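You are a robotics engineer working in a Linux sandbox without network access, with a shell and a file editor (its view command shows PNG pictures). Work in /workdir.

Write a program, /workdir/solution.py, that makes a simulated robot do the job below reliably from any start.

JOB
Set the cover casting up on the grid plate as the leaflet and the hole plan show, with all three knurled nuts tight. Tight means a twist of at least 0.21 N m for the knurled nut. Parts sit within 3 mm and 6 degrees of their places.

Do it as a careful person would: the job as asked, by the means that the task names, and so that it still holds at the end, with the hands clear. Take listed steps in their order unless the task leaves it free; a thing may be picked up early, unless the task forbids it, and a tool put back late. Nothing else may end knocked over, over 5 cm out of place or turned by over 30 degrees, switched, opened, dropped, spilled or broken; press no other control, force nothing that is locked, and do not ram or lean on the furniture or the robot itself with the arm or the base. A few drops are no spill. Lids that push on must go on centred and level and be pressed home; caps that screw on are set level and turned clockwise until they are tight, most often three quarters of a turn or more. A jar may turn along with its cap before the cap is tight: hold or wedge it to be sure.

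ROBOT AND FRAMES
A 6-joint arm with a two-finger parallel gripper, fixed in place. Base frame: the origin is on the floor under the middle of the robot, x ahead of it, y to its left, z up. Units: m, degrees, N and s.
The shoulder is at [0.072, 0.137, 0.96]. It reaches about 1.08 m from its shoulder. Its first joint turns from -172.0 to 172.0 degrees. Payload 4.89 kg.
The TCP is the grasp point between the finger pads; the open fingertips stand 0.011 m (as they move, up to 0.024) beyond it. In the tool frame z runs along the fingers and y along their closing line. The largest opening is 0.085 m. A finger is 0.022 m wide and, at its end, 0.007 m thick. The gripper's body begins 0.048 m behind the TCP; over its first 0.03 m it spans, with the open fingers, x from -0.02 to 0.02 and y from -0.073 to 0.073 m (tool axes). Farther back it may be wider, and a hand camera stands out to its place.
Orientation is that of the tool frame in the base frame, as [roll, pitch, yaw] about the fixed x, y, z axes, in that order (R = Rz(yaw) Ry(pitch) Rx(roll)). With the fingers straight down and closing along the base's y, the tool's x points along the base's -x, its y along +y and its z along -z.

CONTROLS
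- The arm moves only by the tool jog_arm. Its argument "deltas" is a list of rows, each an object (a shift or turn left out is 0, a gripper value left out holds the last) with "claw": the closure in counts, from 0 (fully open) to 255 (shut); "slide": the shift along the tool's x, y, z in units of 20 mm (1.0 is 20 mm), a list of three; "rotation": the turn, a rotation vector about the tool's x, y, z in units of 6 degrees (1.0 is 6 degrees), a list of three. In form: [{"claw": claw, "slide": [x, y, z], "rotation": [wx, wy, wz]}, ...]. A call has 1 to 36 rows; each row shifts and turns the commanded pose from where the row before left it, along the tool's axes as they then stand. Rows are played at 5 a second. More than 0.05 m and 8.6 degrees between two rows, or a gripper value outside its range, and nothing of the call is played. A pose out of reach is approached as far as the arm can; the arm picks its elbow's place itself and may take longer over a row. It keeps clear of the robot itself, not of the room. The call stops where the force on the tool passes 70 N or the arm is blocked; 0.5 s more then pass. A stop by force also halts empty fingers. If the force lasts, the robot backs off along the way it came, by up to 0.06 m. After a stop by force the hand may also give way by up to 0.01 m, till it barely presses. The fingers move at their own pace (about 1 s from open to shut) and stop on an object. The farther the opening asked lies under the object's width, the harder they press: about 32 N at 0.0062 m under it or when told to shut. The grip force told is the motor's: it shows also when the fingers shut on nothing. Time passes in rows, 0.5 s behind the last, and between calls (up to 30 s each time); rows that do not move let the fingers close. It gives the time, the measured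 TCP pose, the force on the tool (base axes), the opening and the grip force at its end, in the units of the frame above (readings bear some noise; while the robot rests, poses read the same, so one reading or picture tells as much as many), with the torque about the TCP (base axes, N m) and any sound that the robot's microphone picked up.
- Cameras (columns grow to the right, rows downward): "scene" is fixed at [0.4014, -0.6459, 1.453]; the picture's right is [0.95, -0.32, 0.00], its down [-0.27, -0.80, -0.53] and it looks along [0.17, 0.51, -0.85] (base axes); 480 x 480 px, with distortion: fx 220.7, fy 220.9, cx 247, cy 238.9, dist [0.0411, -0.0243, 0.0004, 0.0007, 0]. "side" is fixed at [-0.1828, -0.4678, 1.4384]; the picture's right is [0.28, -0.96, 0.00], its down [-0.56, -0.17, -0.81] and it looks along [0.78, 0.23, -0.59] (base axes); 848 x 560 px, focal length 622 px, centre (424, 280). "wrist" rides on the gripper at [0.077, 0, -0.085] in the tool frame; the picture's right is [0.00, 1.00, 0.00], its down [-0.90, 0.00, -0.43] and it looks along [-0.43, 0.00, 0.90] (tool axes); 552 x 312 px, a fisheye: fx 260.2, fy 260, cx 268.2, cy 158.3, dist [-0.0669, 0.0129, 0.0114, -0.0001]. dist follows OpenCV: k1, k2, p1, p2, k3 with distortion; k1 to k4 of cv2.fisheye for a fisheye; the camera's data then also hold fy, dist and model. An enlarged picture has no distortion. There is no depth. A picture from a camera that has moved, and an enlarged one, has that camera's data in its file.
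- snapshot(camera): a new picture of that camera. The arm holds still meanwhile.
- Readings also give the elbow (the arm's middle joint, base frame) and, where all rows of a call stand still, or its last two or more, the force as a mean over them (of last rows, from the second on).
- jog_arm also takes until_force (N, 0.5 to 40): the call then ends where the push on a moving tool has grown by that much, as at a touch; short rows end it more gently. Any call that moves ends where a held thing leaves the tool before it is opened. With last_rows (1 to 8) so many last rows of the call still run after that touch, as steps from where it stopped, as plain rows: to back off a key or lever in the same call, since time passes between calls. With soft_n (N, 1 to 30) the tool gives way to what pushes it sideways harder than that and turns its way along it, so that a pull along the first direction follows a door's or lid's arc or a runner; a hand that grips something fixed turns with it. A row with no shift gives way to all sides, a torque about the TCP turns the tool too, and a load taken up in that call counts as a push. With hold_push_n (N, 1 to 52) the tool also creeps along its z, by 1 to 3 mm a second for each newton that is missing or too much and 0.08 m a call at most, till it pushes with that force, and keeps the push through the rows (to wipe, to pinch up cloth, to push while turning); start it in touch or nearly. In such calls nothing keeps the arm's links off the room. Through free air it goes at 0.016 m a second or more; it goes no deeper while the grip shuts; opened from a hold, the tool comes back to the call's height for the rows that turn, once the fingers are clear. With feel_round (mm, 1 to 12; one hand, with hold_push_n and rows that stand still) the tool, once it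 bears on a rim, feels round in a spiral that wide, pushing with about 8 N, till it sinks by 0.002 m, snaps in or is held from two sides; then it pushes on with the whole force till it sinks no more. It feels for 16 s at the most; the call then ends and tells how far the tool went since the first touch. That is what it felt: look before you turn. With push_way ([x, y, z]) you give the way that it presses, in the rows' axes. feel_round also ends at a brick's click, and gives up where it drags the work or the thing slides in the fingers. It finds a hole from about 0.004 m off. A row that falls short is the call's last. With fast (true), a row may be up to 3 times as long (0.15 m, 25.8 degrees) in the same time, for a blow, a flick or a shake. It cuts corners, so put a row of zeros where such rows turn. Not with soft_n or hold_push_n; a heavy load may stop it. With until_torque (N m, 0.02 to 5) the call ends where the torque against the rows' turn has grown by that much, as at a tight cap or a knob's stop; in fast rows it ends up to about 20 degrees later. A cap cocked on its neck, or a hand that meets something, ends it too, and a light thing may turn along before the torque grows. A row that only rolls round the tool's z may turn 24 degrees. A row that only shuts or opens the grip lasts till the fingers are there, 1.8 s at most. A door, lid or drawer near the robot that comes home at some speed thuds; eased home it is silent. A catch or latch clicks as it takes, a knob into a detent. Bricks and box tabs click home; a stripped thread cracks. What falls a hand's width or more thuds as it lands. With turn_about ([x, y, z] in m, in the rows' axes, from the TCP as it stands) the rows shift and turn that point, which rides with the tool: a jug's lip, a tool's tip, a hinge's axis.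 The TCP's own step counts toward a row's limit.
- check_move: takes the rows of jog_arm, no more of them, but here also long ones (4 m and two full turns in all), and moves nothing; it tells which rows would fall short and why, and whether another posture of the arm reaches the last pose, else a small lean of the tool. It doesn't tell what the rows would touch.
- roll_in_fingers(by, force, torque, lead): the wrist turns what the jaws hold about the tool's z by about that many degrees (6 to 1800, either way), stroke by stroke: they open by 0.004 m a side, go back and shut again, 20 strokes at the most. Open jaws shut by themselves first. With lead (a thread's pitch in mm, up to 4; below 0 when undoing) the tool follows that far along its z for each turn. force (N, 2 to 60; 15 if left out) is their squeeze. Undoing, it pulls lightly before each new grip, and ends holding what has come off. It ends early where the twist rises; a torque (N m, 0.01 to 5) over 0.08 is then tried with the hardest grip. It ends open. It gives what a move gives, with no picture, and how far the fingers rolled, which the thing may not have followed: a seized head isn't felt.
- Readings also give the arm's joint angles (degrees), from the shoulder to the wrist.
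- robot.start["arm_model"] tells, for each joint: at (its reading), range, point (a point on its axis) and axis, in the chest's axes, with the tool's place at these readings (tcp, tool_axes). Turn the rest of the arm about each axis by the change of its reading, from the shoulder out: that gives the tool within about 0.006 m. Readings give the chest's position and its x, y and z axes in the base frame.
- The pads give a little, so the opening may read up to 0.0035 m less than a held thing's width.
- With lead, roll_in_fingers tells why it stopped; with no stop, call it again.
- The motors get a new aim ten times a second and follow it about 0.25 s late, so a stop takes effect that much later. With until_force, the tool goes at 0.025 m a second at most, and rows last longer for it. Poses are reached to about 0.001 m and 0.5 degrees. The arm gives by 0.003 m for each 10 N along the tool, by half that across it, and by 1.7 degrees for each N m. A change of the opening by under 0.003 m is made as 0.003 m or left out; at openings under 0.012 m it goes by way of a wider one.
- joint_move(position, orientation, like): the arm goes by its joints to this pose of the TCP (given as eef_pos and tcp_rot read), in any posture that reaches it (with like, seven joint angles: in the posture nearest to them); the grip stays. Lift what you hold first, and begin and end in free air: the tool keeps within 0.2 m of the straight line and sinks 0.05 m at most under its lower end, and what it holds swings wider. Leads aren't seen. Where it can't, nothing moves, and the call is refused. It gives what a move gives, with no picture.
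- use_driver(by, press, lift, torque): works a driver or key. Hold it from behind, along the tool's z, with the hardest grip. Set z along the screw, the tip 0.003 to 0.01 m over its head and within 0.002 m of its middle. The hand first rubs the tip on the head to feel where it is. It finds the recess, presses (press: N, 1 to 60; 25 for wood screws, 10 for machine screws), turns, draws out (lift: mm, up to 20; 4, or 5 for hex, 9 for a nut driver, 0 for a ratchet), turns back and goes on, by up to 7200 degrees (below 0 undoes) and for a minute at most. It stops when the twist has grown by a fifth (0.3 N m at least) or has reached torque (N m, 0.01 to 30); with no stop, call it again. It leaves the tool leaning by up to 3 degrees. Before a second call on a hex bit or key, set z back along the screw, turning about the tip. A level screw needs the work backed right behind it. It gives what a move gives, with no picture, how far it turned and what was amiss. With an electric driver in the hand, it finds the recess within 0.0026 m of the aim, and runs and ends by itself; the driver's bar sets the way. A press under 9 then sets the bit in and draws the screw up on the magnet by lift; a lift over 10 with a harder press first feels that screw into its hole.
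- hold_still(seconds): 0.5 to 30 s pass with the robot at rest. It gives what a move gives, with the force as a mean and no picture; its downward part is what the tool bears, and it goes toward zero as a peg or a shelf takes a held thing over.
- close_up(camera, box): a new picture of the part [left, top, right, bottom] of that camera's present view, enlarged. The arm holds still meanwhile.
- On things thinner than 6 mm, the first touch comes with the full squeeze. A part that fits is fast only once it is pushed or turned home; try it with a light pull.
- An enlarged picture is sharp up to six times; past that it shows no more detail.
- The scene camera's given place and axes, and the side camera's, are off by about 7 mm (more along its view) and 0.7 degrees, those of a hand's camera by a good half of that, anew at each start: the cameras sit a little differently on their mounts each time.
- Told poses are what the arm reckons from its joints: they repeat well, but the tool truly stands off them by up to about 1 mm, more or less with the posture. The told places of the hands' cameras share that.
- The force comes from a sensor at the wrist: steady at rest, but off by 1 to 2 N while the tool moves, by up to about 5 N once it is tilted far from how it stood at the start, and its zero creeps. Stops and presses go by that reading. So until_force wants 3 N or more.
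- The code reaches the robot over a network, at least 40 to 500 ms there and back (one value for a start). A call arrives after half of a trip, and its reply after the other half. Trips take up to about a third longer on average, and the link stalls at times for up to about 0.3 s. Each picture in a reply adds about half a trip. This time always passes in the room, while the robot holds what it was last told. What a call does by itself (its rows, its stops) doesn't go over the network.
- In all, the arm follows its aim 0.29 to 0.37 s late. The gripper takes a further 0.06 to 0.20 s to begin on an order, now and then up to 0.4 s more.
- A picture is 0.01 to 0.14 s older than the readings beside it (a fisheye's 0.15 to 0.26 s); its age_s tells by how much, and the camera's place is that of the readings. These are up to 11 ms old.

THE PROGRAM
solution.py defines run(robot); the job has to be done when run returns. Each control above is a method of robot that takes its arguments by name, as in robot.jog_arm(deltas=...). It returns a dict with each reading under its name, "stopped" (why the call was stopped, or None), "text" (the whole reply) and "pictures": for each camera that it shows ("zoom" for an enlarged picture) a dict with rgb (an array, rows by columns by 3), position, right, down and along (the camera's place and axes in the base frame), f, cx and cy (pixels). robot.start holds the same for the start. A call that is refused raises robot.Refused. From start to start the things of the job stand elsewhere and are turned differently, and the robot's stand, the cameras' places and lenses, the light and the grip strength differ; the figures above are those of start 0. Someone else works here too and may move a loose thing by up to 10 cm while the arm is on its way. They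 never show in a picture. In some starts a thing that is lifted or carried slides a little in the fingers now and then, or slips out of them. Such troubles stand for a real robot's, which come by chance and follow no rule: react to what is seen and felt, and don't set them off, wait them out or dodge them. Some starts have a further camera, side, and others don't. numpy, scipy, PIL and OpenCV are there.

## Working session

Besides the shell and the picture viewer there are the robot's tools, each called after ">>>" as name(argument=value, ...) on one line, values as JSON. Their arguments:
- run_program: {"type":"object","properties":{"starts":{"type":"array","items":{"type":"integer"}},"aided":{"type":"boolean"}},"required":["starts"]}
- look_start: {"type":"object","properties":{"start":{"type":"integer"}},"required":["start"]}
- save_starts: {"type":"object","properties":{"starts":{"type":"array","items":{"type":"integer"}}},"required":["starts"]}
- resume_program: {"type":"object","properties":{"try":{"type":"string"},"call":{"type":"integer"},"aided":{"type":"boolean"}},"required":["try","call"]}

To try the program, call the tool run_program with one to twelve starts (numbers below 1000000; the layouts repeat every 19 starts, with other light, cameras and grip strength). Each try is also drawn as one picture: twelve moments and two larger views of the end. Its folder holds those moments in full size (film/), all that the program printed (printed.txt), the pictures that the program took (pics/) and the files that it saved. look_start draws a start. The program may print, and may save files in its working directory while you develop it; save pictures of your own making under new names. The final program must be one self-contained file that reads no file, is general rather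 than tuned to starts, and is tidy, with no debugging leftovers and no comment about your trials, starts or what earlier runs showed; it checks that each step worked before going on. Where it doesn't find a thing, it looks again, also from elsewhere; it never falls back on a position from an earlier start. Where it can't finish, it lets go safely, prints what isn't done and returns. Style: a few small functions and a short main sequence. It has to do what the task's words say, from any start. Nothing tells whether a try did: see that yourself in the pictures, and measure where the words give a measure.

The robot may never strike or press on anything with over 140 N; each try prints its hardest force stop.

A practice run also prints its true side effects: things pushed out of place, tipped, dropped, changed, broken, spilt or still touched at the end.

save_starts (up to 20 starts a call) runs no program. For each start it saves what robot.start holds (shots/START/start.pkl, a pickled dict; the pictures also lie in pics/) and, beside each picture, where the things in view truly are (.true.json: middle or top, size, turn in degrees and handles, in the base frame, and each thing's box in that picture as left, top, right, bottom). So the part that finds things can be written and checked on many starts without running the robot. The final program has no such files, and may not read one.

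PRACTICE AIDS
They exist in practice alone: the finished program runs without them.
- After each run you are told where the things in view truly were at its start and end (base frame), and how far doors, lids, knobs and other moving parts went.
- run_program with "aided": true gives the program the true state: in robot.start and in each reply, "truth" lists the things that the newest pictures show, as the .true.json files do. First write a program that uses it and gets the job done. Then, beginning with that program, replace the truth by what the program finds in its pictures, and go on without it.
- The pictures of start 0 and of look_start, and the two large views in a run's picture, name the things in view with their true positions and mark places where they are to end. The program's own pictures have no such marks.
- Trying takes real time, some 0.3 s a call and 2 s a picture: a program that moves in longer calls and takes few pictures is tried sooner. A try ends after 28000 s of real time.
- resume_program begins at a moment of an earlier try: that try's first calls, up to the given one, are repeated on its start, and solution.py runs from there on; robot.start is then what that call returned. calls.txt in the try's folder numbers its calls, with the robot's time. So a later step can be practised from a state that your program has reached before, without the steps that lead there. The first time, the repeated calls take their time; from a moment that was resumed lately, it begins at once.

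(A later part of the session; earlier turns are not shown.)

>>> run_program(starts=[122,123,124,125,126,127,128,129,130,131,132,133])

```text
start 122: the program ran to its end; ended at 1197 s after 322 calls; force stops 0; side effects: none; picture: runs/032_start122/film.png
truly, at the start (base frame, m): rest button middle [0.731, 0.144, 0.756], turned -146.0 degrees; rest button middle [0.7, -0.019, 0.75], turned 30.0 degrees; rest button middle [0.786, -0.272, 0.756], turned 36.0 degrees; bullet dowel middle [0.883, 0.112, 0.763], turned -171.0 degrees; bullet dowel middle [0.954, -0.054, 0.763], turned 84.0 degrees; heel post middle [0.902, -0.146, 0.764], turned 20.0 degrees; heel post middle [0.611, -0.056, 0.764], turned 146.0 degrees; heel post middle [1.016, 0.085, 0.764], turned -63.0 degrees; probe ball post middle [0.728, -0.083, 0.749], turned -155.0 degrees; cover casting middle [0.503, -0.436, 0.756], turned -122.0 degrees; strap clamp middle [0.203, -0.497, 0.746], turned -155.0 degrees; thick washer middle [0.29, -0.354, 0.755], turned -135.0 degrees; strap clamp middle [0.422, -0.217, 0.746], turned -52.0 degrees; thick washer middle [0.325, -0.389, 0.755], turned -135.0 degrees; strap clamp middle [0.53, -0.103, 0.746], turned -84.0 degrees; thick washer middle [0.361, -0.424, 0.755], turned -135.0 degrees
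truly, at the end (base frame, m): rest button middle [0.555, -0.187, 0.766], turned -131.0 degrees; rest button middle [0.64, -0.216, 0.766], turned -102.0 degrees; rest button middle [0.612, -0.131, 0.766], turned 81.0 degrees; bullet dowel middle [0.669, -0.188, 0.773], turned 115.0 degrees; bullet dowel middle [0.584, -0.216, 0.773], turned 84.0 degrees; heel post middle [0.668, -0.075, 0.774], turned 65.0 degrees; heel post middle [0.499, -0.244, 0.774], turned -168.0 degrees; heel post middle [0.696, -0.272, 0.774], turned 12.0 degrees; probe ball post middle [0.612, -0.357, 0.776], turned -151.0 degrees; cover casting middle [0.612, -0.188, 0.798], turned -135.0 degrees; strap clamp middle [0.67, -0.246, 0.798], turned -45.0 degrees; thick washer middle [0.669, -0.244, 0.807], turned -135.0 degrees; strap clamp middle [0.642, -0.102, 0.798], turned 45.0 degrees; thick washer middle [0.527, -0.215, 0.807], turned -45.0 degrees; strap clamp middle [0.526, -0.217, 0.798], turned -135.0 degrees; thick washer middle [0.641, -0.103, 0.807], turned -45.0 degrees
The casting is set up and its three nuts are tight.

start 123: the program ran to its end; ended at 1257 s after 327 calls; force stops 0; side effects: none; picture: runs/032_start123/film.png
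truly, at the start (base frame, m): rest button middle [0.828, -0.015, 0.756], turned 123.0 degrees; rest button middle [0.781, -0.208, 0.756], turned 40.0 degrees; rest button middle [0.663, 0.07, 0.756], turned 165.0 degrees; bullet dowel middle [0.663, -0.39, 0.763], turned 157.0 degrees; bullet dowel middle [0.482, -0.091, 0.763], turned 11.0 degrees; heel post middle [0.683, -0.335, 0.764], turned -58.0 degrees; heel post middle [0.709, -0.228, 0.764], turned -113.0 degrees; heel post middle [0.89, -0.141, 0.764], turned 61.0 degrees; probe ball post middle [0.535, -0.064, 0.766], turned -132.0 degrees; cover casting middle [0.379, -0.545, 0.756], turned -49.0 degrees; strap clamp middle [0.234, -0.374, 0.746], turned 21.0 degrees; thick washer middle [0.184, -0.46, 0.755], turned -135.0 degrees; strap clamp middle [0.305, -0.42, 0.746], turned -147.0 degrees; thick washer middle [0.219, -0.495, 0.755], turned -135.0 degrees; strap clamp middle [0.335, -0.274, 0.746], turned 9.0 degrees; thick washer middle [0.255, -0.53, 0.755], turned -135.0 degrees
truly, at the end (base frame, m): rest button middle [0.45, -0.293, 0.766], turned 33.0 degrees; rest button middle [0.506, -0.237, 0.766], turned 87.0 degrees; rest button middle [0.535, -0.322, 0.766], turned 120.0 degrees; bullet dowel middle [0.478, -0.322, 0.773], turned 156.0 degrees; bullet dowel middle [0.563, -0.293, 0.773], turned -3.0 degrees; heel post middle [0.591, -0.378, 0.774], turned -58.0 degrees; heel post middle [0.562, -0.18, 0.774], turned -52.0 degrees; heel post middle [0.393, -0.35, 0.774], turned -45.0 degrees; probe ball post middle [0.506, -0.463, 0.776], turned -162.0 degrees; cover casting middle [0.506, -0.294, 0.798], turned -135.0 degrees; strap clamp middle [0.42, -0.323, 0.798], turned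 -135.0 degrees; thick washer middle [0.562, -0.35, 0.807], turned -135.0 degrees; strap clamp middle [0.563, -0.352, 0.798], turned -45.0 degrees; thick washer middle [0.421, -0.322, 0.807], turned 127.0 degrees; strap clamp middle [0.536, -0.207, 0.798], turned 45.0 degrees; thick washer middle [0.534, -0.209, 0.807], turned -57.0 degrees
nut at B1: stopped in row 9: the held thing left the tool; the commanded pose is now the measured one
The casting is set up and its three nuts are tight.

start 124: the program ran to its end; ended at 1220 s after 328 calls; force stops 0; side effects: none; picture: runs/032_start124/film.png
truly, at the start (base frame, m): rest button middle [0.989, -0.14, 0.756], turned -88.0 degrees; rest button middle [0.801, -0.232, 0.756], turned -70.0 degrees; rest button middle [0.879, -0.33, 0.756], turned -30.0 degrees; bullet dowel middle [0.853, 0.009, 0.763], turned 65.0 degrees; bullet dowel middle [0.896, -0.016, 0.763], turned 53.0 degrees; heel post middle [0.841, -0.266, 0.764], turned -149.0 degrees; heel post middle [0.632, -0.175, 0.764], turned 143.0 degrees; heel post middle [0.511, -0.262, 0.764], turned 107.0 degrees; probe ball post middle [0.764, -0.404, 0.766], turned 105.0 degrees; cover casting middle [0.47, -0.648, 0.756], turned 150.0 degrees; strap clamp middle [0.397, -0.385, 0.746], turned -120.0 degrees; thick washer middle [0.29, -0.495, 0.755], turned -135.0 degrees; strap clamp middle [0.44, -0.486, 0.746], turned 34.0 degrees; thick washer middle [0.325, -0.53, 0.755], turned -135.0 degrees; strap clamp middle [0.202, -0.494, 0.746], turned -134.0 degrees; thick washer middle [0.361, -0.566, 0.755], turned -135.0 degrees
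truly, at the end (base frame, m): rest button middle [0.555, -0.329, 0.766], turned -178.0 degrees; rest button middle [0.64, -0.356, 0.766], turned -86.0 degrees; rest button middle [0.612, -0.272, 0.766], turned 15.0 degrees; bullet dowel middle [0.584, -0.357, 0.774], turned 4.0 degrees; bullet dowel middle [0.668, -0.329, 0.773], turned 26.0 degrees; heel post middle [0.697, -0.413, 0.774], turned -149.0 degrees; heel post middle [0.668, -0.215, 0.774], turned -157.0 degrees; heel post middle [0.499, -0.386, 0.774], turned 32.0 degrees; probe ball post middle [0.612, -0.498, 0.776], turned 90.0 degrees; cover casting middle [0.612, -0.329, 0.798], turned -135.0 degrees; strap clamp middle [0.526, -0.359, 0.798], turned -135.0 degrees; thick washer middle [0.669, -0.385, 0.807], turned -135.0 degrees; strap clamp middle [0.67, -0.387, 0.798], turned -45.0 degrees; thick washer middle [0.528, -0.357, 0.807], turned 135.0 degrees; strap clamp middle [0.641, -0.242, 0.798], turned 45.0 degrees; thick washer middle [0.64, -0.244, 0.807], turned -46.0 degrees
clamp at B1: the fingers did not get round it
The casting is set up and its three nuts are tight.

start 125: the program ran to its end; ended at 1251 s after 303 calls; force stops 0; side effects: none; picture: runs/032_start125/film.png
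truly, at the start (base frame, m): rest button middle [0.937, -0.219, 0.756], turned -43.0 degrees; rest button middle [0.668, -0.117, 0.756], turned 17.0 degrees; rest button middle [0.893, -0.24, 0.756], turned 112.0 degrees; bullet dowel middle [0.784, 0.059, 0.763], turned 69.0 degrees; bullet dowel middle [0.697, -0.083, 0.763], turned -92.0 degrees; heel post middle [0.965, -0.261, 0.764], turned 14.0 degrees; heel post middle [0.999, -0.197, 0.764], turned 60.0 degrees; heel post middle [0.872, -0.378, 0.764], turned 122.0 degrees; probe ball post middle [0.83, 0.033, 0.766], turned 177.0 degrees; cover casting middle [0.582, -0.483, 0.756], turned -17.0 degrees; strap clamp middle [0.495, -0.242, 0.746], turned 29.0 degrees; thick washer middle [0.36, -0.424, 0.755], turned -132.0 degrees; strap clamp middle [0.305, -0.399, 0.746], turned 24.0 degrees; thick washer middle [0.396, -0.459, 0.755], turned -135.0 degrees; strap clamp middle [0.53, -0.595, 0.746], turned -35.0 degrees; thick washer middle [0.432, -0.495, 0.755], turned -135.0 degrees
truly, at the end (base frame, m): rest button middle [0.626, -0.258, 0.766], turned -118.0 degrees; rest button middle [0.683, -0.201, 0.766], turned 32.0 degrees; rest button middle [0.711, -0.287, 0.766], turned 38.0 degrees; bullet dowel middle [0.655, -0.286, 0.773], turned 40.0 degrees; bullet dowel middle [0.739, -0.258, 0.774], turned -122.0 degrees; heel post middle [0.569, -0.315, 0.774], turned 45.0 degrees; heel post middle [0.767, -0.343, 0.774], turned 150.0 degrees; heel post middle [0.739, -0.145, 0.774], turned 62.0 degrees; probe ball post middle [0.683, -0.427, 0.776], turned 147.0 degrees; cover casting middle [0.683, -0.258, 0.798], turned -135.0 degrees; strap clamp middle [0.741, -0.316, 0.798], turned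 -45.0 degrees; thick washer middle [0.739, -0.314, 0.807], turned -132.0 degrees; strap clamp middle [0.596, -0.288, 0.798], turned -135.0 degrees; thick washer middle [0.598, -0.286, 0.807], turned -45.0 degrees; strap clamp middle [0.713, -0.171, 0.798], turned 45.0 degrees; thick washer middle [0.711, -0.173, 0.807], turned -44.0 degrees
The casting is set up and its three nuts are tight.

start 126: the program ran to its end; ended at 1268 s after 306 calls; force stops 0; side effects: none; picture: runs/032_start126/film.png
truly, at the start (base frame, m): rest button middle [0.91, -0.166, 0.756], turned 71.0 degrees; rest button middle [0.495, -0.231, 0.756], turned -92.0 degrees; rest button middle [0.858, -0.021, 0.756], turned 70.0 degrees; bullet dowel middle [0.967, 0.005, 0.763], turned -118.0 degrees; bullet dowel middle [0.493, -0.157, 0.763], turned -19.0 degrees; heel post middle [0.667, -0.122, 0.764], turned -24.0 degrees; heel post middle [0.589, -0.127, 0.764], turned 67.0 degrees; heel post middle [0.563, -0.092, 0.764], turned 148.0 degrees; probe ball post middle [0.549, -0.161, 0.766], turned -97.0 degrees; cover casting middle [0.491, -0.525, 0.756], turned -90.0 degrees; strap clamp middle [0.209, -0.42, 0.746], turned 60.0 degrees; thick washer middle [0.255, -0.46, 0.755], turned -135.0 degrees; strap clamp middle [0.373, -0.434, 0.746], turned -60.0 degrees; thick washer middle [0.29, -0.495, 0.755], turned -135.0 degrees; strap clamp middle [0.375, -0.305, 0.746], turned -28.0 degrees; thick washer middle [0.325, -0.53, 0.755], turned -135.0 degrees
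truly, at the end (base frame, m): rest button middle [0.52, -0.294, 0.766], turned -19.0 degrees; rest button middle [0.576, -0.237, 0.766], turned -32.0 degrees; rest button middle [0.604, -0.322, 0.766], turned 40.0 degrees; bullet dowel middle [0.548, -0.322, 0.773], turned -119.0 degrees; bullet dowel middle [0.633, -0.294, 0.773], turned -34.0 degrees; heel post middle [0.463, -0.35, 0.774], turned -113.0 degrees; heel post middle [0.661, -0.379, 0.774], turned 37.0 degrees; heel post middle [0.633, -0.181, 0.774], turned -152.0 degrees; probe ball post middle [0.577, -0.463, 0.776], turned -127.0 degrees; cover casting middle [0.577, -0.294, 0.798], turned -135.0 degrees; strap clamp middle [0.635, -0.352, 0.798], turned -45.0 degrees; thick washer middle [0.633, -0.35, 0.807], turned -135.0 degrees; strap clamp middle [0.607, -0.207, 0.798], turned 45.0 degrees; thick washer middle [0.491, -0.322, 0.807], turned 135.0 degrees; strap clamp middle [0.49, -0.323, 0.798], turned -135.0 degrees; thick washer middle [0.605, -0.209, 0.807], turned -45.0 degrees
The casting is set up and its three nuts are tight.

start 127: the program ran to its end; ended at 1230 s after 337 calls; force stops 0; side effects: none; picture: runs/032_start127/film.png
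truly, at the start (base frame, m): rest button middle [0.837, 0.334, 0.756], turned -1.0 degrees; rest button middle [0.637, -0.093, 0.756], turned 114.0 degrees; rest button middle [0.709, 0.296, 0.756], turned -78.0 degrees; bullet dowel middle [0.798, 0.33, 0.763], turned -177.0 degrees; bullet dowel middle [0.716, 0.388, 0.763], turned -171.0 degrees; heel post middle [0.57, 0.119, 0.764], turned -92.0 degrees; heel post middle [0.881, 0.159, 0.764], turned 46.0 degrees; heel post middle [0.71, 0.104, 0.764], turned -117.0 degrees; probe ball post middle [0.602, -0.033, 0.766], turned 38.0 degrees; cover casting middle [0.828, -0.342, 0.756], turned -120.0 degrees; strap clamp middle [0.591, -0.329, 0.746], turned 127.0 degrees; thick washer middle [0.605, -0.445, 0.755], turned -90.0 degrees; strap clamp middle [0.698, -0.33, 0.746], turned 122.0 degrees; thick washer middle [0.655, -0.445, 0.755], turned -90.0 degrees; strap clamp middle [0.738, -0.574, 0.746], turned -87.0 degrees; thick washer middle [0.705, -0.445, 0.755], turned -90.0 degrees
truly, at the end (base frame, m): rest button middle [0.675, -0.06, 0.766], turned -75.0 degrees; rest button middle [0.755, -0.1, 0.766], turned 99.0 degrees; rest button middle [0.675, -0.14, 0.766], turned -154.0 degrees; bullet dowel middle [0.755, -0.06, 0.774], turned 152.0 degrees; bullet dowel middle [0.715, -0.14, 0.773], turned 173.0 degrees; heel post middle [0.675, -0.22, 0.774], turned -167.0 degrees; heel post middle [0.675, 0.02, 0.774], turned -29.0 degrees; heel post middle [0.835, -0.1, 0.774], turned -132.0 degrees; probe ball post middle [0.835, -0.22, 0.776], turned 23.0 degrees; cover casting middle [0.715, -0.1, 0.798], turned -90.0 degrees; strap clamp middle [0.675, -0.019, 0.798], turned 90.0 degrees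; thick washer middle [0.795, -0.1, 0.807], turned -91.0 degrees; strap clamp middle [0.675, -0.182, 0.798], turned -90.0 degrees; thick washer middle [0.674, -0.18, 0.807], turned -180.0 degrees; strap clamp middle [0.798, -0.1, 0.798], turned 0.0 degrees; thick washer middle [0.675, -0.02, 0.807], turned -180.0 degrees
casting at D2: the fingers did not get round it
The casting is set up and its three nuts are tight.

start 128: the program ran to its end; ended at 1190 s after 307 calls; force stops 0; side effects: none; picture: runs/032_start128/film.png
truly, at the start (base frame, m): rest button middle [0.971, -0.168, 0.756], turned 100.0 degrees; rest button middle [0.724, 0.069, 0.756], turned -97.0 degrees; rest button middle [0.88, -0.184, 0.756], turned -2.0 degrees; bullet dowel middle [0.767, -0.122, 0.763], turned -180.0 degrees; bullet dowel middle [0.536, -0.19, 0.763], turned -71.0 degrees; heel post middle [0.906, 0.029, 0.764], turned 118.0 degrees; heel post middle [0.65, -0.078, 0.764], turned 87.0 degrees; heel post middle [0.836, -0.237, 0.764], turned -124.0 degrees; probe ball post middle [0.658, -0.021, 0.766], turned 26.0 degrees; cover casting middle [0.491, -0.48, 0.756], turned -163.0 degrees; strap clamp middle [0.204, -0.558, 0.746], turned 163.0 degrees; thick washer middle [0.29, -0.424, 0.755], turned -135.0 degrees; strap clamp middle [0.444, -0.246, 0.746], turned 90.0 degrees; thick washer middle [0.325, -0.459, 0.755], turned -135.0 degrees; strap clamp middle [0.367, -0.664, 0.746], turned 100.0 degrees; thick washer middle [0.361, -0.495, 0.755], turned -135.0 degrees
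truly, at the end (base frame, m): rest button middle [0.64, -0.286, 0.766], turned 70.0 degrees; rest button middle [0.611, -0.201, 0.766], turned -83.0 degrees; rest button middle [0.555, -0.258, 0.766], turned 28.0 degrees; bullet dowel middle [0.584, -0.286, 0.774], turned 105.0 degrees; bullet dowel middle [0.669, -0.258, 0.773], turned -87.0 degrees; heel post middle [0.669, -0.145, 0.774], turned 147.0 degrees; heel post middle [0.499, -0.315, 0.774], turned -18.0 degrees; heel post middle [0.697, -0.342, 0.774], turned -170.0 degrees; probe ball post middle [0.612, -0.428, 0.776], turned -4.0 degrees; cover casting middle [0.612, -0.259, 0.798], turned -135.0 degrees; strap clamp middle [0.642, -0.172, 0.798], turned 45.0 degrees; thick washer middle [0.669, -0.315, 0.807], turned -135.0 degrees; strap clamp middle [0.67, -0.316, 0.798], turned -45.0 degrees; thick washer middle [0.527, -0.287, 0.807], turned 135.0 degrees; strap clamp middle [0.526, -0.288, 0.798], turned -135.0 degrees; thick washer middle [0.641, -0.173, 0.807], turned -45.0 degrees
The casting is set up and its three nuts are tight.

start 129: the program ran to its end; ended at 1352 s after 317 calls; force stops 0; side effects: none; picture: runs/032_start129/film.png
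truly, at the start (base frame, m): rest button middle [0.986, -0.013, 0.756], turned -9.0 degrees; rest button middle [0.758, -0.241, 0.756], turned 13.0 degrees; rest button middle [0.906, -0.335, 0.756], turned 67.0 degrees; bullet dowel middle [0.806, -0.261, 0.763], turned -98.0 degrees; bullet dowel middle [1.036, -0.18, 0.763], turned 62.0 degrees; heel post middle [0.9, -0.063, 0.764], turned -74.0 degrees; heel post middle [0.731, -0.193, 0.749], turned 139.0 degrees; heel post middle [0.593, -0.231, 0.764], turned -17.0 degrees; probe ball post middle [0.987, -0.265, 0.766], turned -95.0 degrees; cover casting middle [0.515, -0.633, 0.756], turned -161.0 degrees; strap clamp middle [0.517, -0.297, 0.746], turned 52.0 degrees; thick washer middle [0.325, -0.53, 0.755], turned -135.0 degrees; strap clamp middle [0.393, -0.466, 0.746], turned -124.0 degrees; thick washer middle [0.361, -0.566, 0.755], turned -135.0 degrees; strap clamp middle [0.276, -0.619, 0.746], turned 141.0 degrees; thick washer middle [0.396, -0.601, 0.755], turned -135.0 degrees
truly, at the end (base frame, m): rest button middle [0.59, -0.364, 0.766], turned -98.0 degrees; rest button middle [0.675, -0.392, 0.766], turned -77.0 degrees; rest button middle [0.647, -0.308, 0.766], turned 98.0 degrees; bullet dowel middle [0.704, -0.364, 0.773], turned -113.0 degrees; bullet dowel middle [0.619, -0.392, 0.774], turned 76.0 degrees; heel post middle [0.534, -0.421, 0.774], turned -164.0 degrees; heel post middle [0.732, -0.449, 0.774], turned 44.0 degrees; heel post middle [0.704, -0.251, 0.774], turned 43.0 degrees; probe ball post middle [0.647, -0.534, 0.776], turned -111.0 degrees; cover casting middle [0.648, -0.365, 0.798], turned -135.0 degrees; strap clamp middle [0.706, -0.422, 0.798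], turned -45.0 degrees; thick washer middle [0.704, -0.421, 0.807], turned -135.0 degrees; strap clamp middle [0.677, -0.278, 0.798], turned 45.0 degrees; thick washer middle [0.562, -0.393, 0.807], turned 135.0 degrees; strap clamp middle [0.561, -0.394, 0.798], turned -135.0 degrees; thick washer middle [0.676, -0.279, 0.807], turned -45.0 degrees
The casting is set up and its three nuts are tight.

start 130: the program ran to its end; ended at 1193 s after 306 calls; force stops 0; side effects: none; picture: runs/032_start130/film.png
truly, at the start (base frame, m): rest button middle [1.022, 0.005, 0.756], turned 159.0 degrees; rest button middle [0.758, -0.012, 0.756], turned 17.0 degrees; rest button middle [0.978, -0.273, 0.756], turned 34.0 degrees; bullet dowel middle [0.794, 0.08, 0.763], turned 124.0 degrees; bullet dowel middle [0.892, -0.268, 0.763], turned 34.0 degrees; heel post middle [0.778, -0.166, 0.764], turned -60.0 degrees; heel post middle [0.868, -0.364, 0.764], turned -158.0 degrees; heel post middle [0.847, 0.094, 0.764], turned -65.0 degrees; probe ball post middle [0.559, -0.215, 0.766], turned 63.0 degrees; cover casting middle [0.567, -0.555, 0.756], turned 109.0 degrees; strap clamp middle [0.455, -0.262, 0.746], turned -161.0 degrees; thick washer middle [0.325, -0.459, 0.755], turned -135.0 degrees; strap clamp middle [0.399, -0.375, 0.746], turned 89.0 degrees; thick washer middle [0.361, -0.494, 0.755], turned -138.0 degrees; strap clamp middle [0.608, -0.139, 0.746], turned 151.0 degrees; thick washer middle [0.396, -0.53, 0.755], turned -135.0 degrees
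truly, at the end (base frame, m): rest button middle [0.676, -0.321, 0.766], turned 128.0 degrees; rest button middle [0.647, -0.237, 0.766], turned 57.0 degrees; rest button middle [0.591, -0.293, 0.766], turned 4.0 degrees; bullet dowel middle [0.619, -0.322, 0.773], turned 79.0 degrees; bullet dowel middle [0.704, -0.293, 0.773], turned 19.0 degrees; heel post middle [0.732, -0.378, 0.774], turned -74.0 degrees; heel post middle [0.704, -0.18, 0.774], turned -98.0 degrees; heel post middle [0.534, -0.35, 0.774], turned 174.0 degrees; probe ball post middle [0.647, -0.463, 0.776], turned 63.0 degrees; cover casting middle [0.647, -0.293, 0.798], turned -135.0 degrees; strap clamp middle [0.705, -0.351, 0.798], turned -45.0 degrees; thick washer middle [0.562, -0.322, 0.807], turned 135.0 degrees; strap clamp middle [0.561, -0.323, 0.798], turned -135.0 degrees; thick washer middle [0.704, -0.35, 0.807], turned -141.0 degrees; strap clamp middle [0.677, -0.208, 0.798], turned 45.0 degrees; thick washer middle [0.676, -0.208, 0.807], turned -45.0 degrees
The casting is set up and its three nuts are tight.

start 131: the program ran to its end; ended at 1253 s after 305 calls; force stops 0; side effects: none; picture: runs/032_start131/film.png
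truly, at the start (base frame, m): rest button middle [0.985, -0.181, 0.756], turned 15.0 degrees; rest button middle [0.883, -0.321, 0.756], turned 62.0 degrees; rest button middle [0.863, -0.239, 0.756], turned -146.0 degrees; bullet dowel middle [0.732, -0.029, 0.763], turned 52.0 degrees; bullet dowel middle [0.805, -0.189, 0.763], turned -94.0 degrees; heel post middle [0.555, -0.168, 0.764], turned -117.0 degrees; heel post middle [0.664, -0.124, 0.764], turned 80.0 degrees; heel post middle [0.723, -0.438, 0.764], turned 100.0 degrees; probe ball post middle [0.92, -0.247, 0.766], turned -144.0 degrees; cover casting middle [0.523, -0.566, 0.756], turned -152.0 degrees; strap clamp middle [0.371, -0.347, 0.746], turned -147.0 degrees; thick washer middle [0.325, -0.459, 0.755], turned -135.0 degrees; strap clamp middle [0.501, -0.244, 0.746], turned -137.0 degrees; thick washer middle [0.361, -0.495, 0.755], turned -135.0 degrees; strap clamp middle [0.419, -0.424, 0.746], turned -174.0 degrees; thick washer middle [0.396, -0.53, 0.755], turned -135.0 degrees
truly, at the end (base frame, m): rest button middle [0.676, -0.321, 0.766], turned -14.0 degrees; rest button middle [0.647, -0.237, 0.766], turned 108.0 degrees; rest button middle [0.59, -0.293, 0.766], turned -71.0 degrees; bullet dowel middle [0.704, -0.294, 0.773], turned 22.0 degrees; bullet dowel middle [0.619, -0.322, 0.773], turned -124.0 degrees; heel post middle [0.704, -0.18, 0.774], turned -58.0 degrees; heel post middle [0.534, -0.35, 0.774], turned -11.0 degrees; heel post middle [0.732, -0.378, 0.774], turned 100.0 degrees; probe ball post middle [0.647, -0.463, 0.776], turned -159.0 degrees; cover casting middle [0.647, -0.294, 0.798], turned -135.0 degrees; strap clamp middle [0.562, -0.323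, 0.798], turned -135.0 degrees; thick washer middle [0.704, -0.35, 0.807], turned -135.0 degrees; strap clamp middle [0.706, -0.351, 0.798], turned -45.0 degrees; thick washer middle [0.563, -0.322, 0.807], turned 135.0 degrees; strap clamp middle [0.676, -0.208, 0.798], turned 45.0 degrees; thick washer middle [0.676, -0.208, 0.807], turned -45.0 degrees
The casting is set up and its three nuts are tight.

start 132: the program ran to its end; ended at 1630 s after 412 calls; force stops 0; side effects: none; picture: runs/032_start132/film.png
truly, at the start (base frame, m): rest button middle [0.527, -0.266, 0.756], turned 50.0 degrees; rest button middle [0.691, -0.031, 0.756], turned 178.0 degrees; rest button middle [0.819, -0.302, 0.756], turned 121.0 degrees; bullet dowel middle [0.948, -0.18, 0.763], turned -116.0 degrees; bullet dowel middle [0.918, -0.023, 0.763], turned -100.0 degrees; heel post middle [0.622, -0.158, 0.764], turned -6.0 degrees; heel post middle [0.75, -0.28, 0.764], turned -95.0 degrees; heel post middle [0.709, -0.253, 0.764], turned 124.0 degrees; probe ball post middle [0.688, -0.219, 0.766], turned 129.0 degrees; cover casting middle [0.463, -0.592, 0.756], turned 42.0 degrees; strap clamp middle [0.167, -0.653, 0.746], turned -107.0 degrees; thick washer middle [0.255, -0.53, 0.755], turned -135.0 degrees; strap clamp middle [0.383, -0.489, 0.746], turned -168.0 degrees; thick washer middle [0.29, -0.566, 0.755], turned -135.0 degrees; strap clamp middle [0.452, -0.285, 0.746], turned 95.0 degrees; thick washer middle [0.325, -0.601, 0.755], turned -135.0 degrees
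truly, at the end (base frame, m): rest button middle [0.52, -0.364, 0.766], turned -10.0 degrees; rest button middle [0.576, -0.308, 0.766], turned -151.0 degrees; rest button middle [0.605, -0.393, 0.766], turned -56.0 degrees; bullet dowel middle [0.548, -0.392, 0.773], turned -119.0 degrees; bullet dowel middle [0.633, -0.364, 0.773], turned -130.0 degrees; heel post middle [0.633, -0.251, 0.774], turned 53.0 degrees; heel post middle [0.463, -0.421, 0.774], turned -74.0 degrees; heel post middle [0.661, -0.449, 0.774], turned 56.0 degrees; probe ball post middle [0.577, -0.534, 0.776], turned -164.0 degrees; cover casting middle [0.576, -0.364, 0.798], turned -135.0 degrees; strap clamp middle [0.607, -0.278, 0.798], turned 45.0 degrees; thick washer middle [0.633, -0.421, 0.807], turned -134.0 degrees; strap clamp middle [0.634, -0.423, 0.798], turned -45.0 degrees; thick washer middle [0.491, -0.393, 0.807], turned 128.0 degrees; strap clamp middle [0.491, -0.394, 0.798], turned -135.0 degrees; thick washer middle [0.605, -0.279, 0.807], turned -45.0 degrees
button at D3: it slipped from the fingers
heel at G1: stopped in row 4: the held thing left the tool; the commanded pose is now the measured one
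The casting is set up and its three nuts are tight.

start 133: the program ran to its end; ended at 1279 s after 322 calls; force stops 0; side effects: none; picture: runs/032_start133/film.png
truly, at the start (base frame, m): rest button middle [1.013, 0.101, 0.756], turned 73.0 degrees; rest button middle [0.822, -0.103, 0.764], turned 54.0 degrees; rest button middle [0.554, -0.146, 0.756], turned 54.0 degrees; bullet dowel middle [0.736, 0.01, 0.763], turned -23.0 degrees; bullet dowel middle [1.076, 0.06, 0.763], turned -23.0 degrees; heel post middle [0.972, -0.133, 0.764], turned 125.0 degrees; heel post middle [1.044, -0.08, 0.764], turned 104.0 degrees; heel post middle [0.766, 0.095, 0.764], turned 72.0 degrees; probe ball post middle [0.797, -0.034, 0.766], turned -121.0 degrees; cover casting middle [0.417, -0.587, 0.756], turned 29.0 degrees; strap clamp middle [0.497, -0.409, 0.746], turned -69.0 degrees; thick washer middle [0.361, -0.353, 0.755], turned -135.0 degrees; strap clamp middle [0.493, -0.246, 0.746], turned 132.0 degrees; thick washer middle [0.396, -0.389, 0.755], turned -134.0 degrees; strap clamp middle [0.512, -0.519, 0.746], turned -35.0 degrees; thick washer middle [0.432, -0.424, 0.755], turned -135.0 degrees
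truly, at the end (base frame, m): rest button middle [0.711, -0.215, 0.766], turned 42.0 degrees; rest button middle [0.626, -0.187, 0.766], turned 85.0 degrees; rest button middle [0.682, -0.131, 0.766], turned 98.0 degrees; bullet dowel middle [0.739, -0.187, 0.773], turned -54.0 degrees; bullet dowel middle [0.654, -0.215, 0.773], turned 83.0 degrees; heel post middle [0.569, -0.244, 0.774], turned 135.0 degrees; heel post middle [0.767, -0.272, 0.774], turned -166.0 degrees; heel post middle [0.739, -0.074, 0.774], turned 102.0 degrees; probe ball post middle [0.683, -0.357, 0.776], turned 180.0 degrees; cover casting middle [0.682, -0.187, 0.798], turned -135.0 degrees; strap clamp middle [0.596, -0.217, 0.798], turned -134.0 degrees; thick washer middle [0.739, -0.244, 0.807], turned -131.0 degrees; strap clamp middle [0.713, -0.101, 0.798], turned 45.0 degrees; thick washer middle [0.597, -0.215, 0.807], turned -45.0 degrees; strap clamp middle [0.74, -0.246, 0.798], turned -45.0 degrees; thick washer middle [0.711, -0.103, 0.807], turned -45.0 degrees
casting at D2: the casting is not where it was
The casting is set up and its three nuts are tight.
```

```bash
cd /workdir; cmp solution.py dev_032/solution_final.py && echo same; python3 -m py_compile solution.py && echo compiles; wc -l solution.py; grep -nE "open\(|truth|pickle|np\.load|imread|imwrite|\.save\(" solution.py; ls -d */032* 032* 2>/dev/null; find . -maxdepth 3 -name '032_*' | head -40
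```

```text
same
compiles
1589 solution.py
runs/032_start122
runs/032_start123
runs/032_start124
runs/032_start125
runs/032_start126
runs/032_start127
runs/032_start128
runs/032_start129
runs/032_start130
runs/032_start131
runs/032_start132
runs/032_start133
./runs/032_start123
./runs/032_start132
./runs/032_start130
./runs/032_start128
./runs/032_start129
./runs/032_start122
./runs/032_start125
./runs/032_start126
./runs/032_start124
./runs/032_start133
./runs/032_start127
./runs/032_start131
```

```bash
cd /workdir/runs; ls 032_start132 032_start132/film | head -50; for s in 123 124 127 132 133; do echo "== $s"; tail -n 30 032_start$s/printed.txt; done
```

```text
032_start132:
calls.txt
film
film.png
pics
printed.txt
solution.py

032_start132/film:
00_0s.png
01_41s.png
02_103s.png
03_157s.png
04_259s.png
05_328s.png
06_473s.png
07_611s.png
08_861s.png
09_1216s.png
10_1390s.png
11_1630s.png
== 123
nut at B1: stopped in row 9: the held thing left the tool; the commanded pose is now the measured one
The casting is set up and its three nuts are tight.
== 124
clamp at B1: the fingers did not get round it
The casting is set up and its three nuts are tight.
== 127
casting at D2: the fingers did not get round it
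The casting is set up and its three nuts are tight.
== 132
button at D3: it slipped from the fingers
heel at G1: stopped in row 4: the held thing left the tool; the commanded pose is now the measured one
The casting is set up and its three nuts are tight.
== 133
casting at D2: the casting is not where it was
The casting is set up and its three nuts are tight.
```

View /workdir/runs/032_start132/film.png

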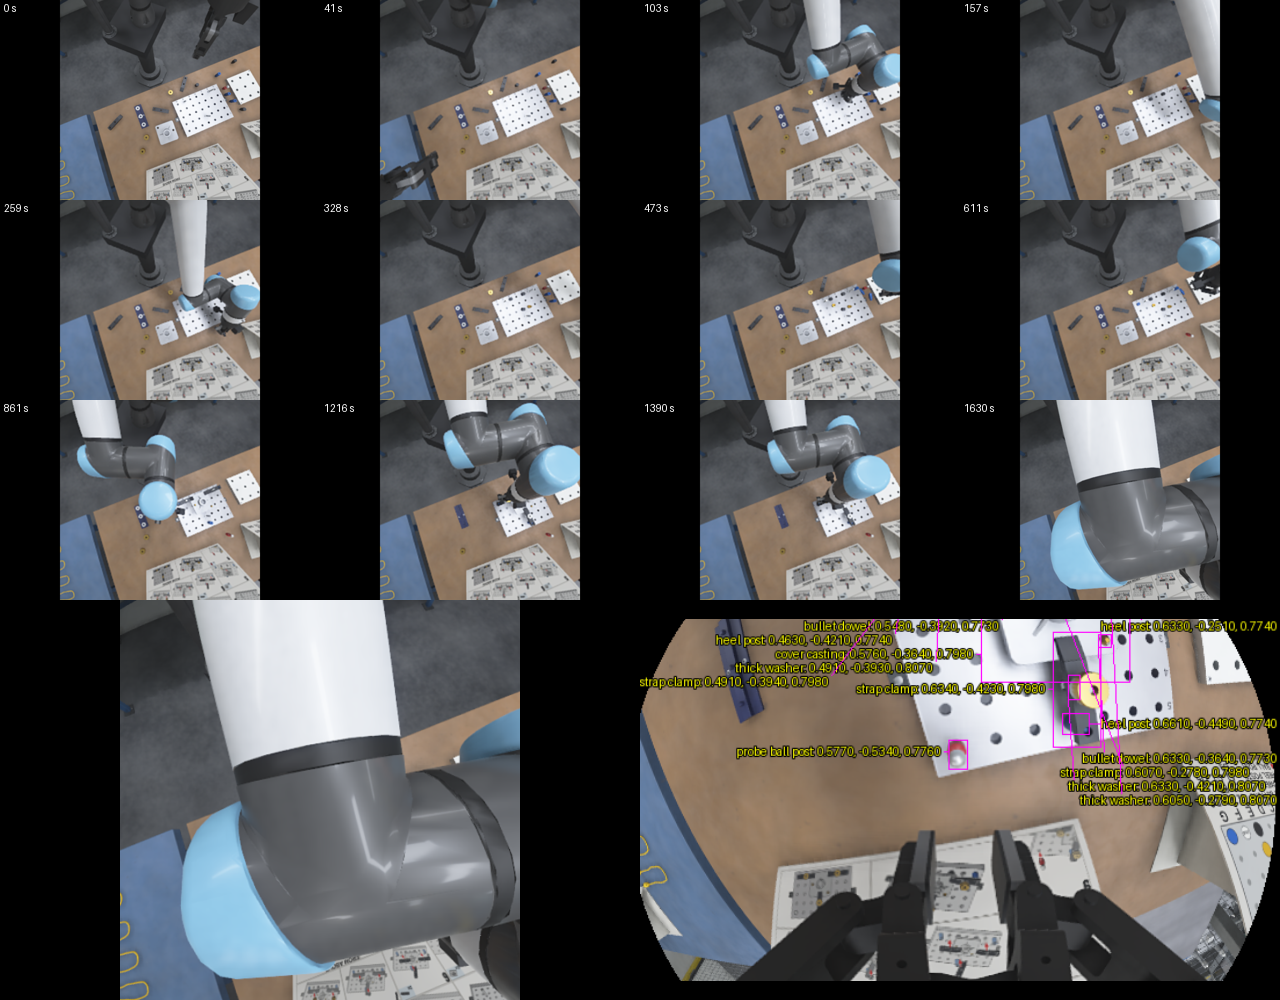

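View /workdir/runs/032_start123/film.png

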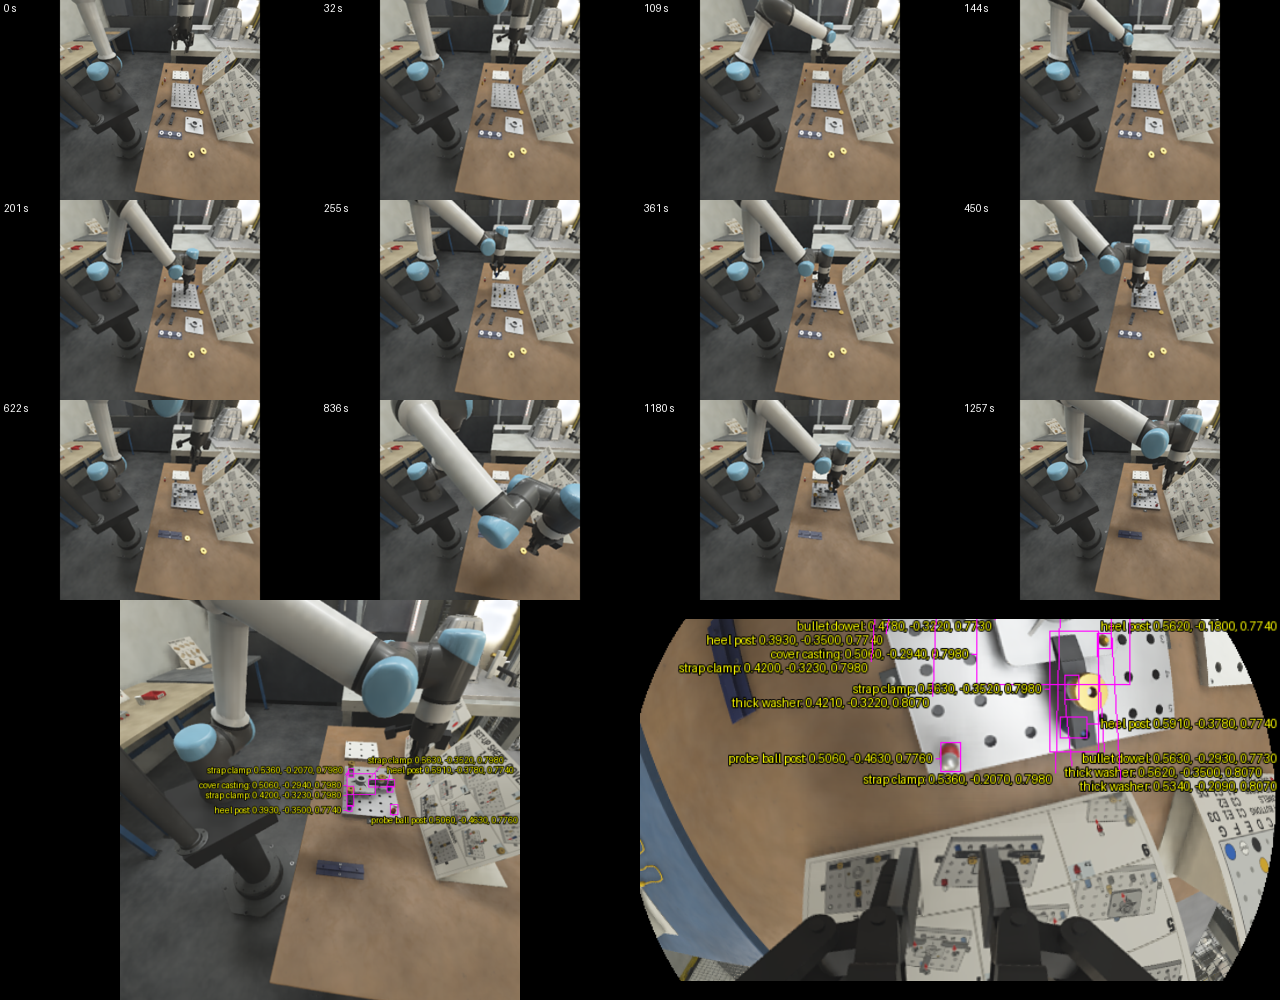

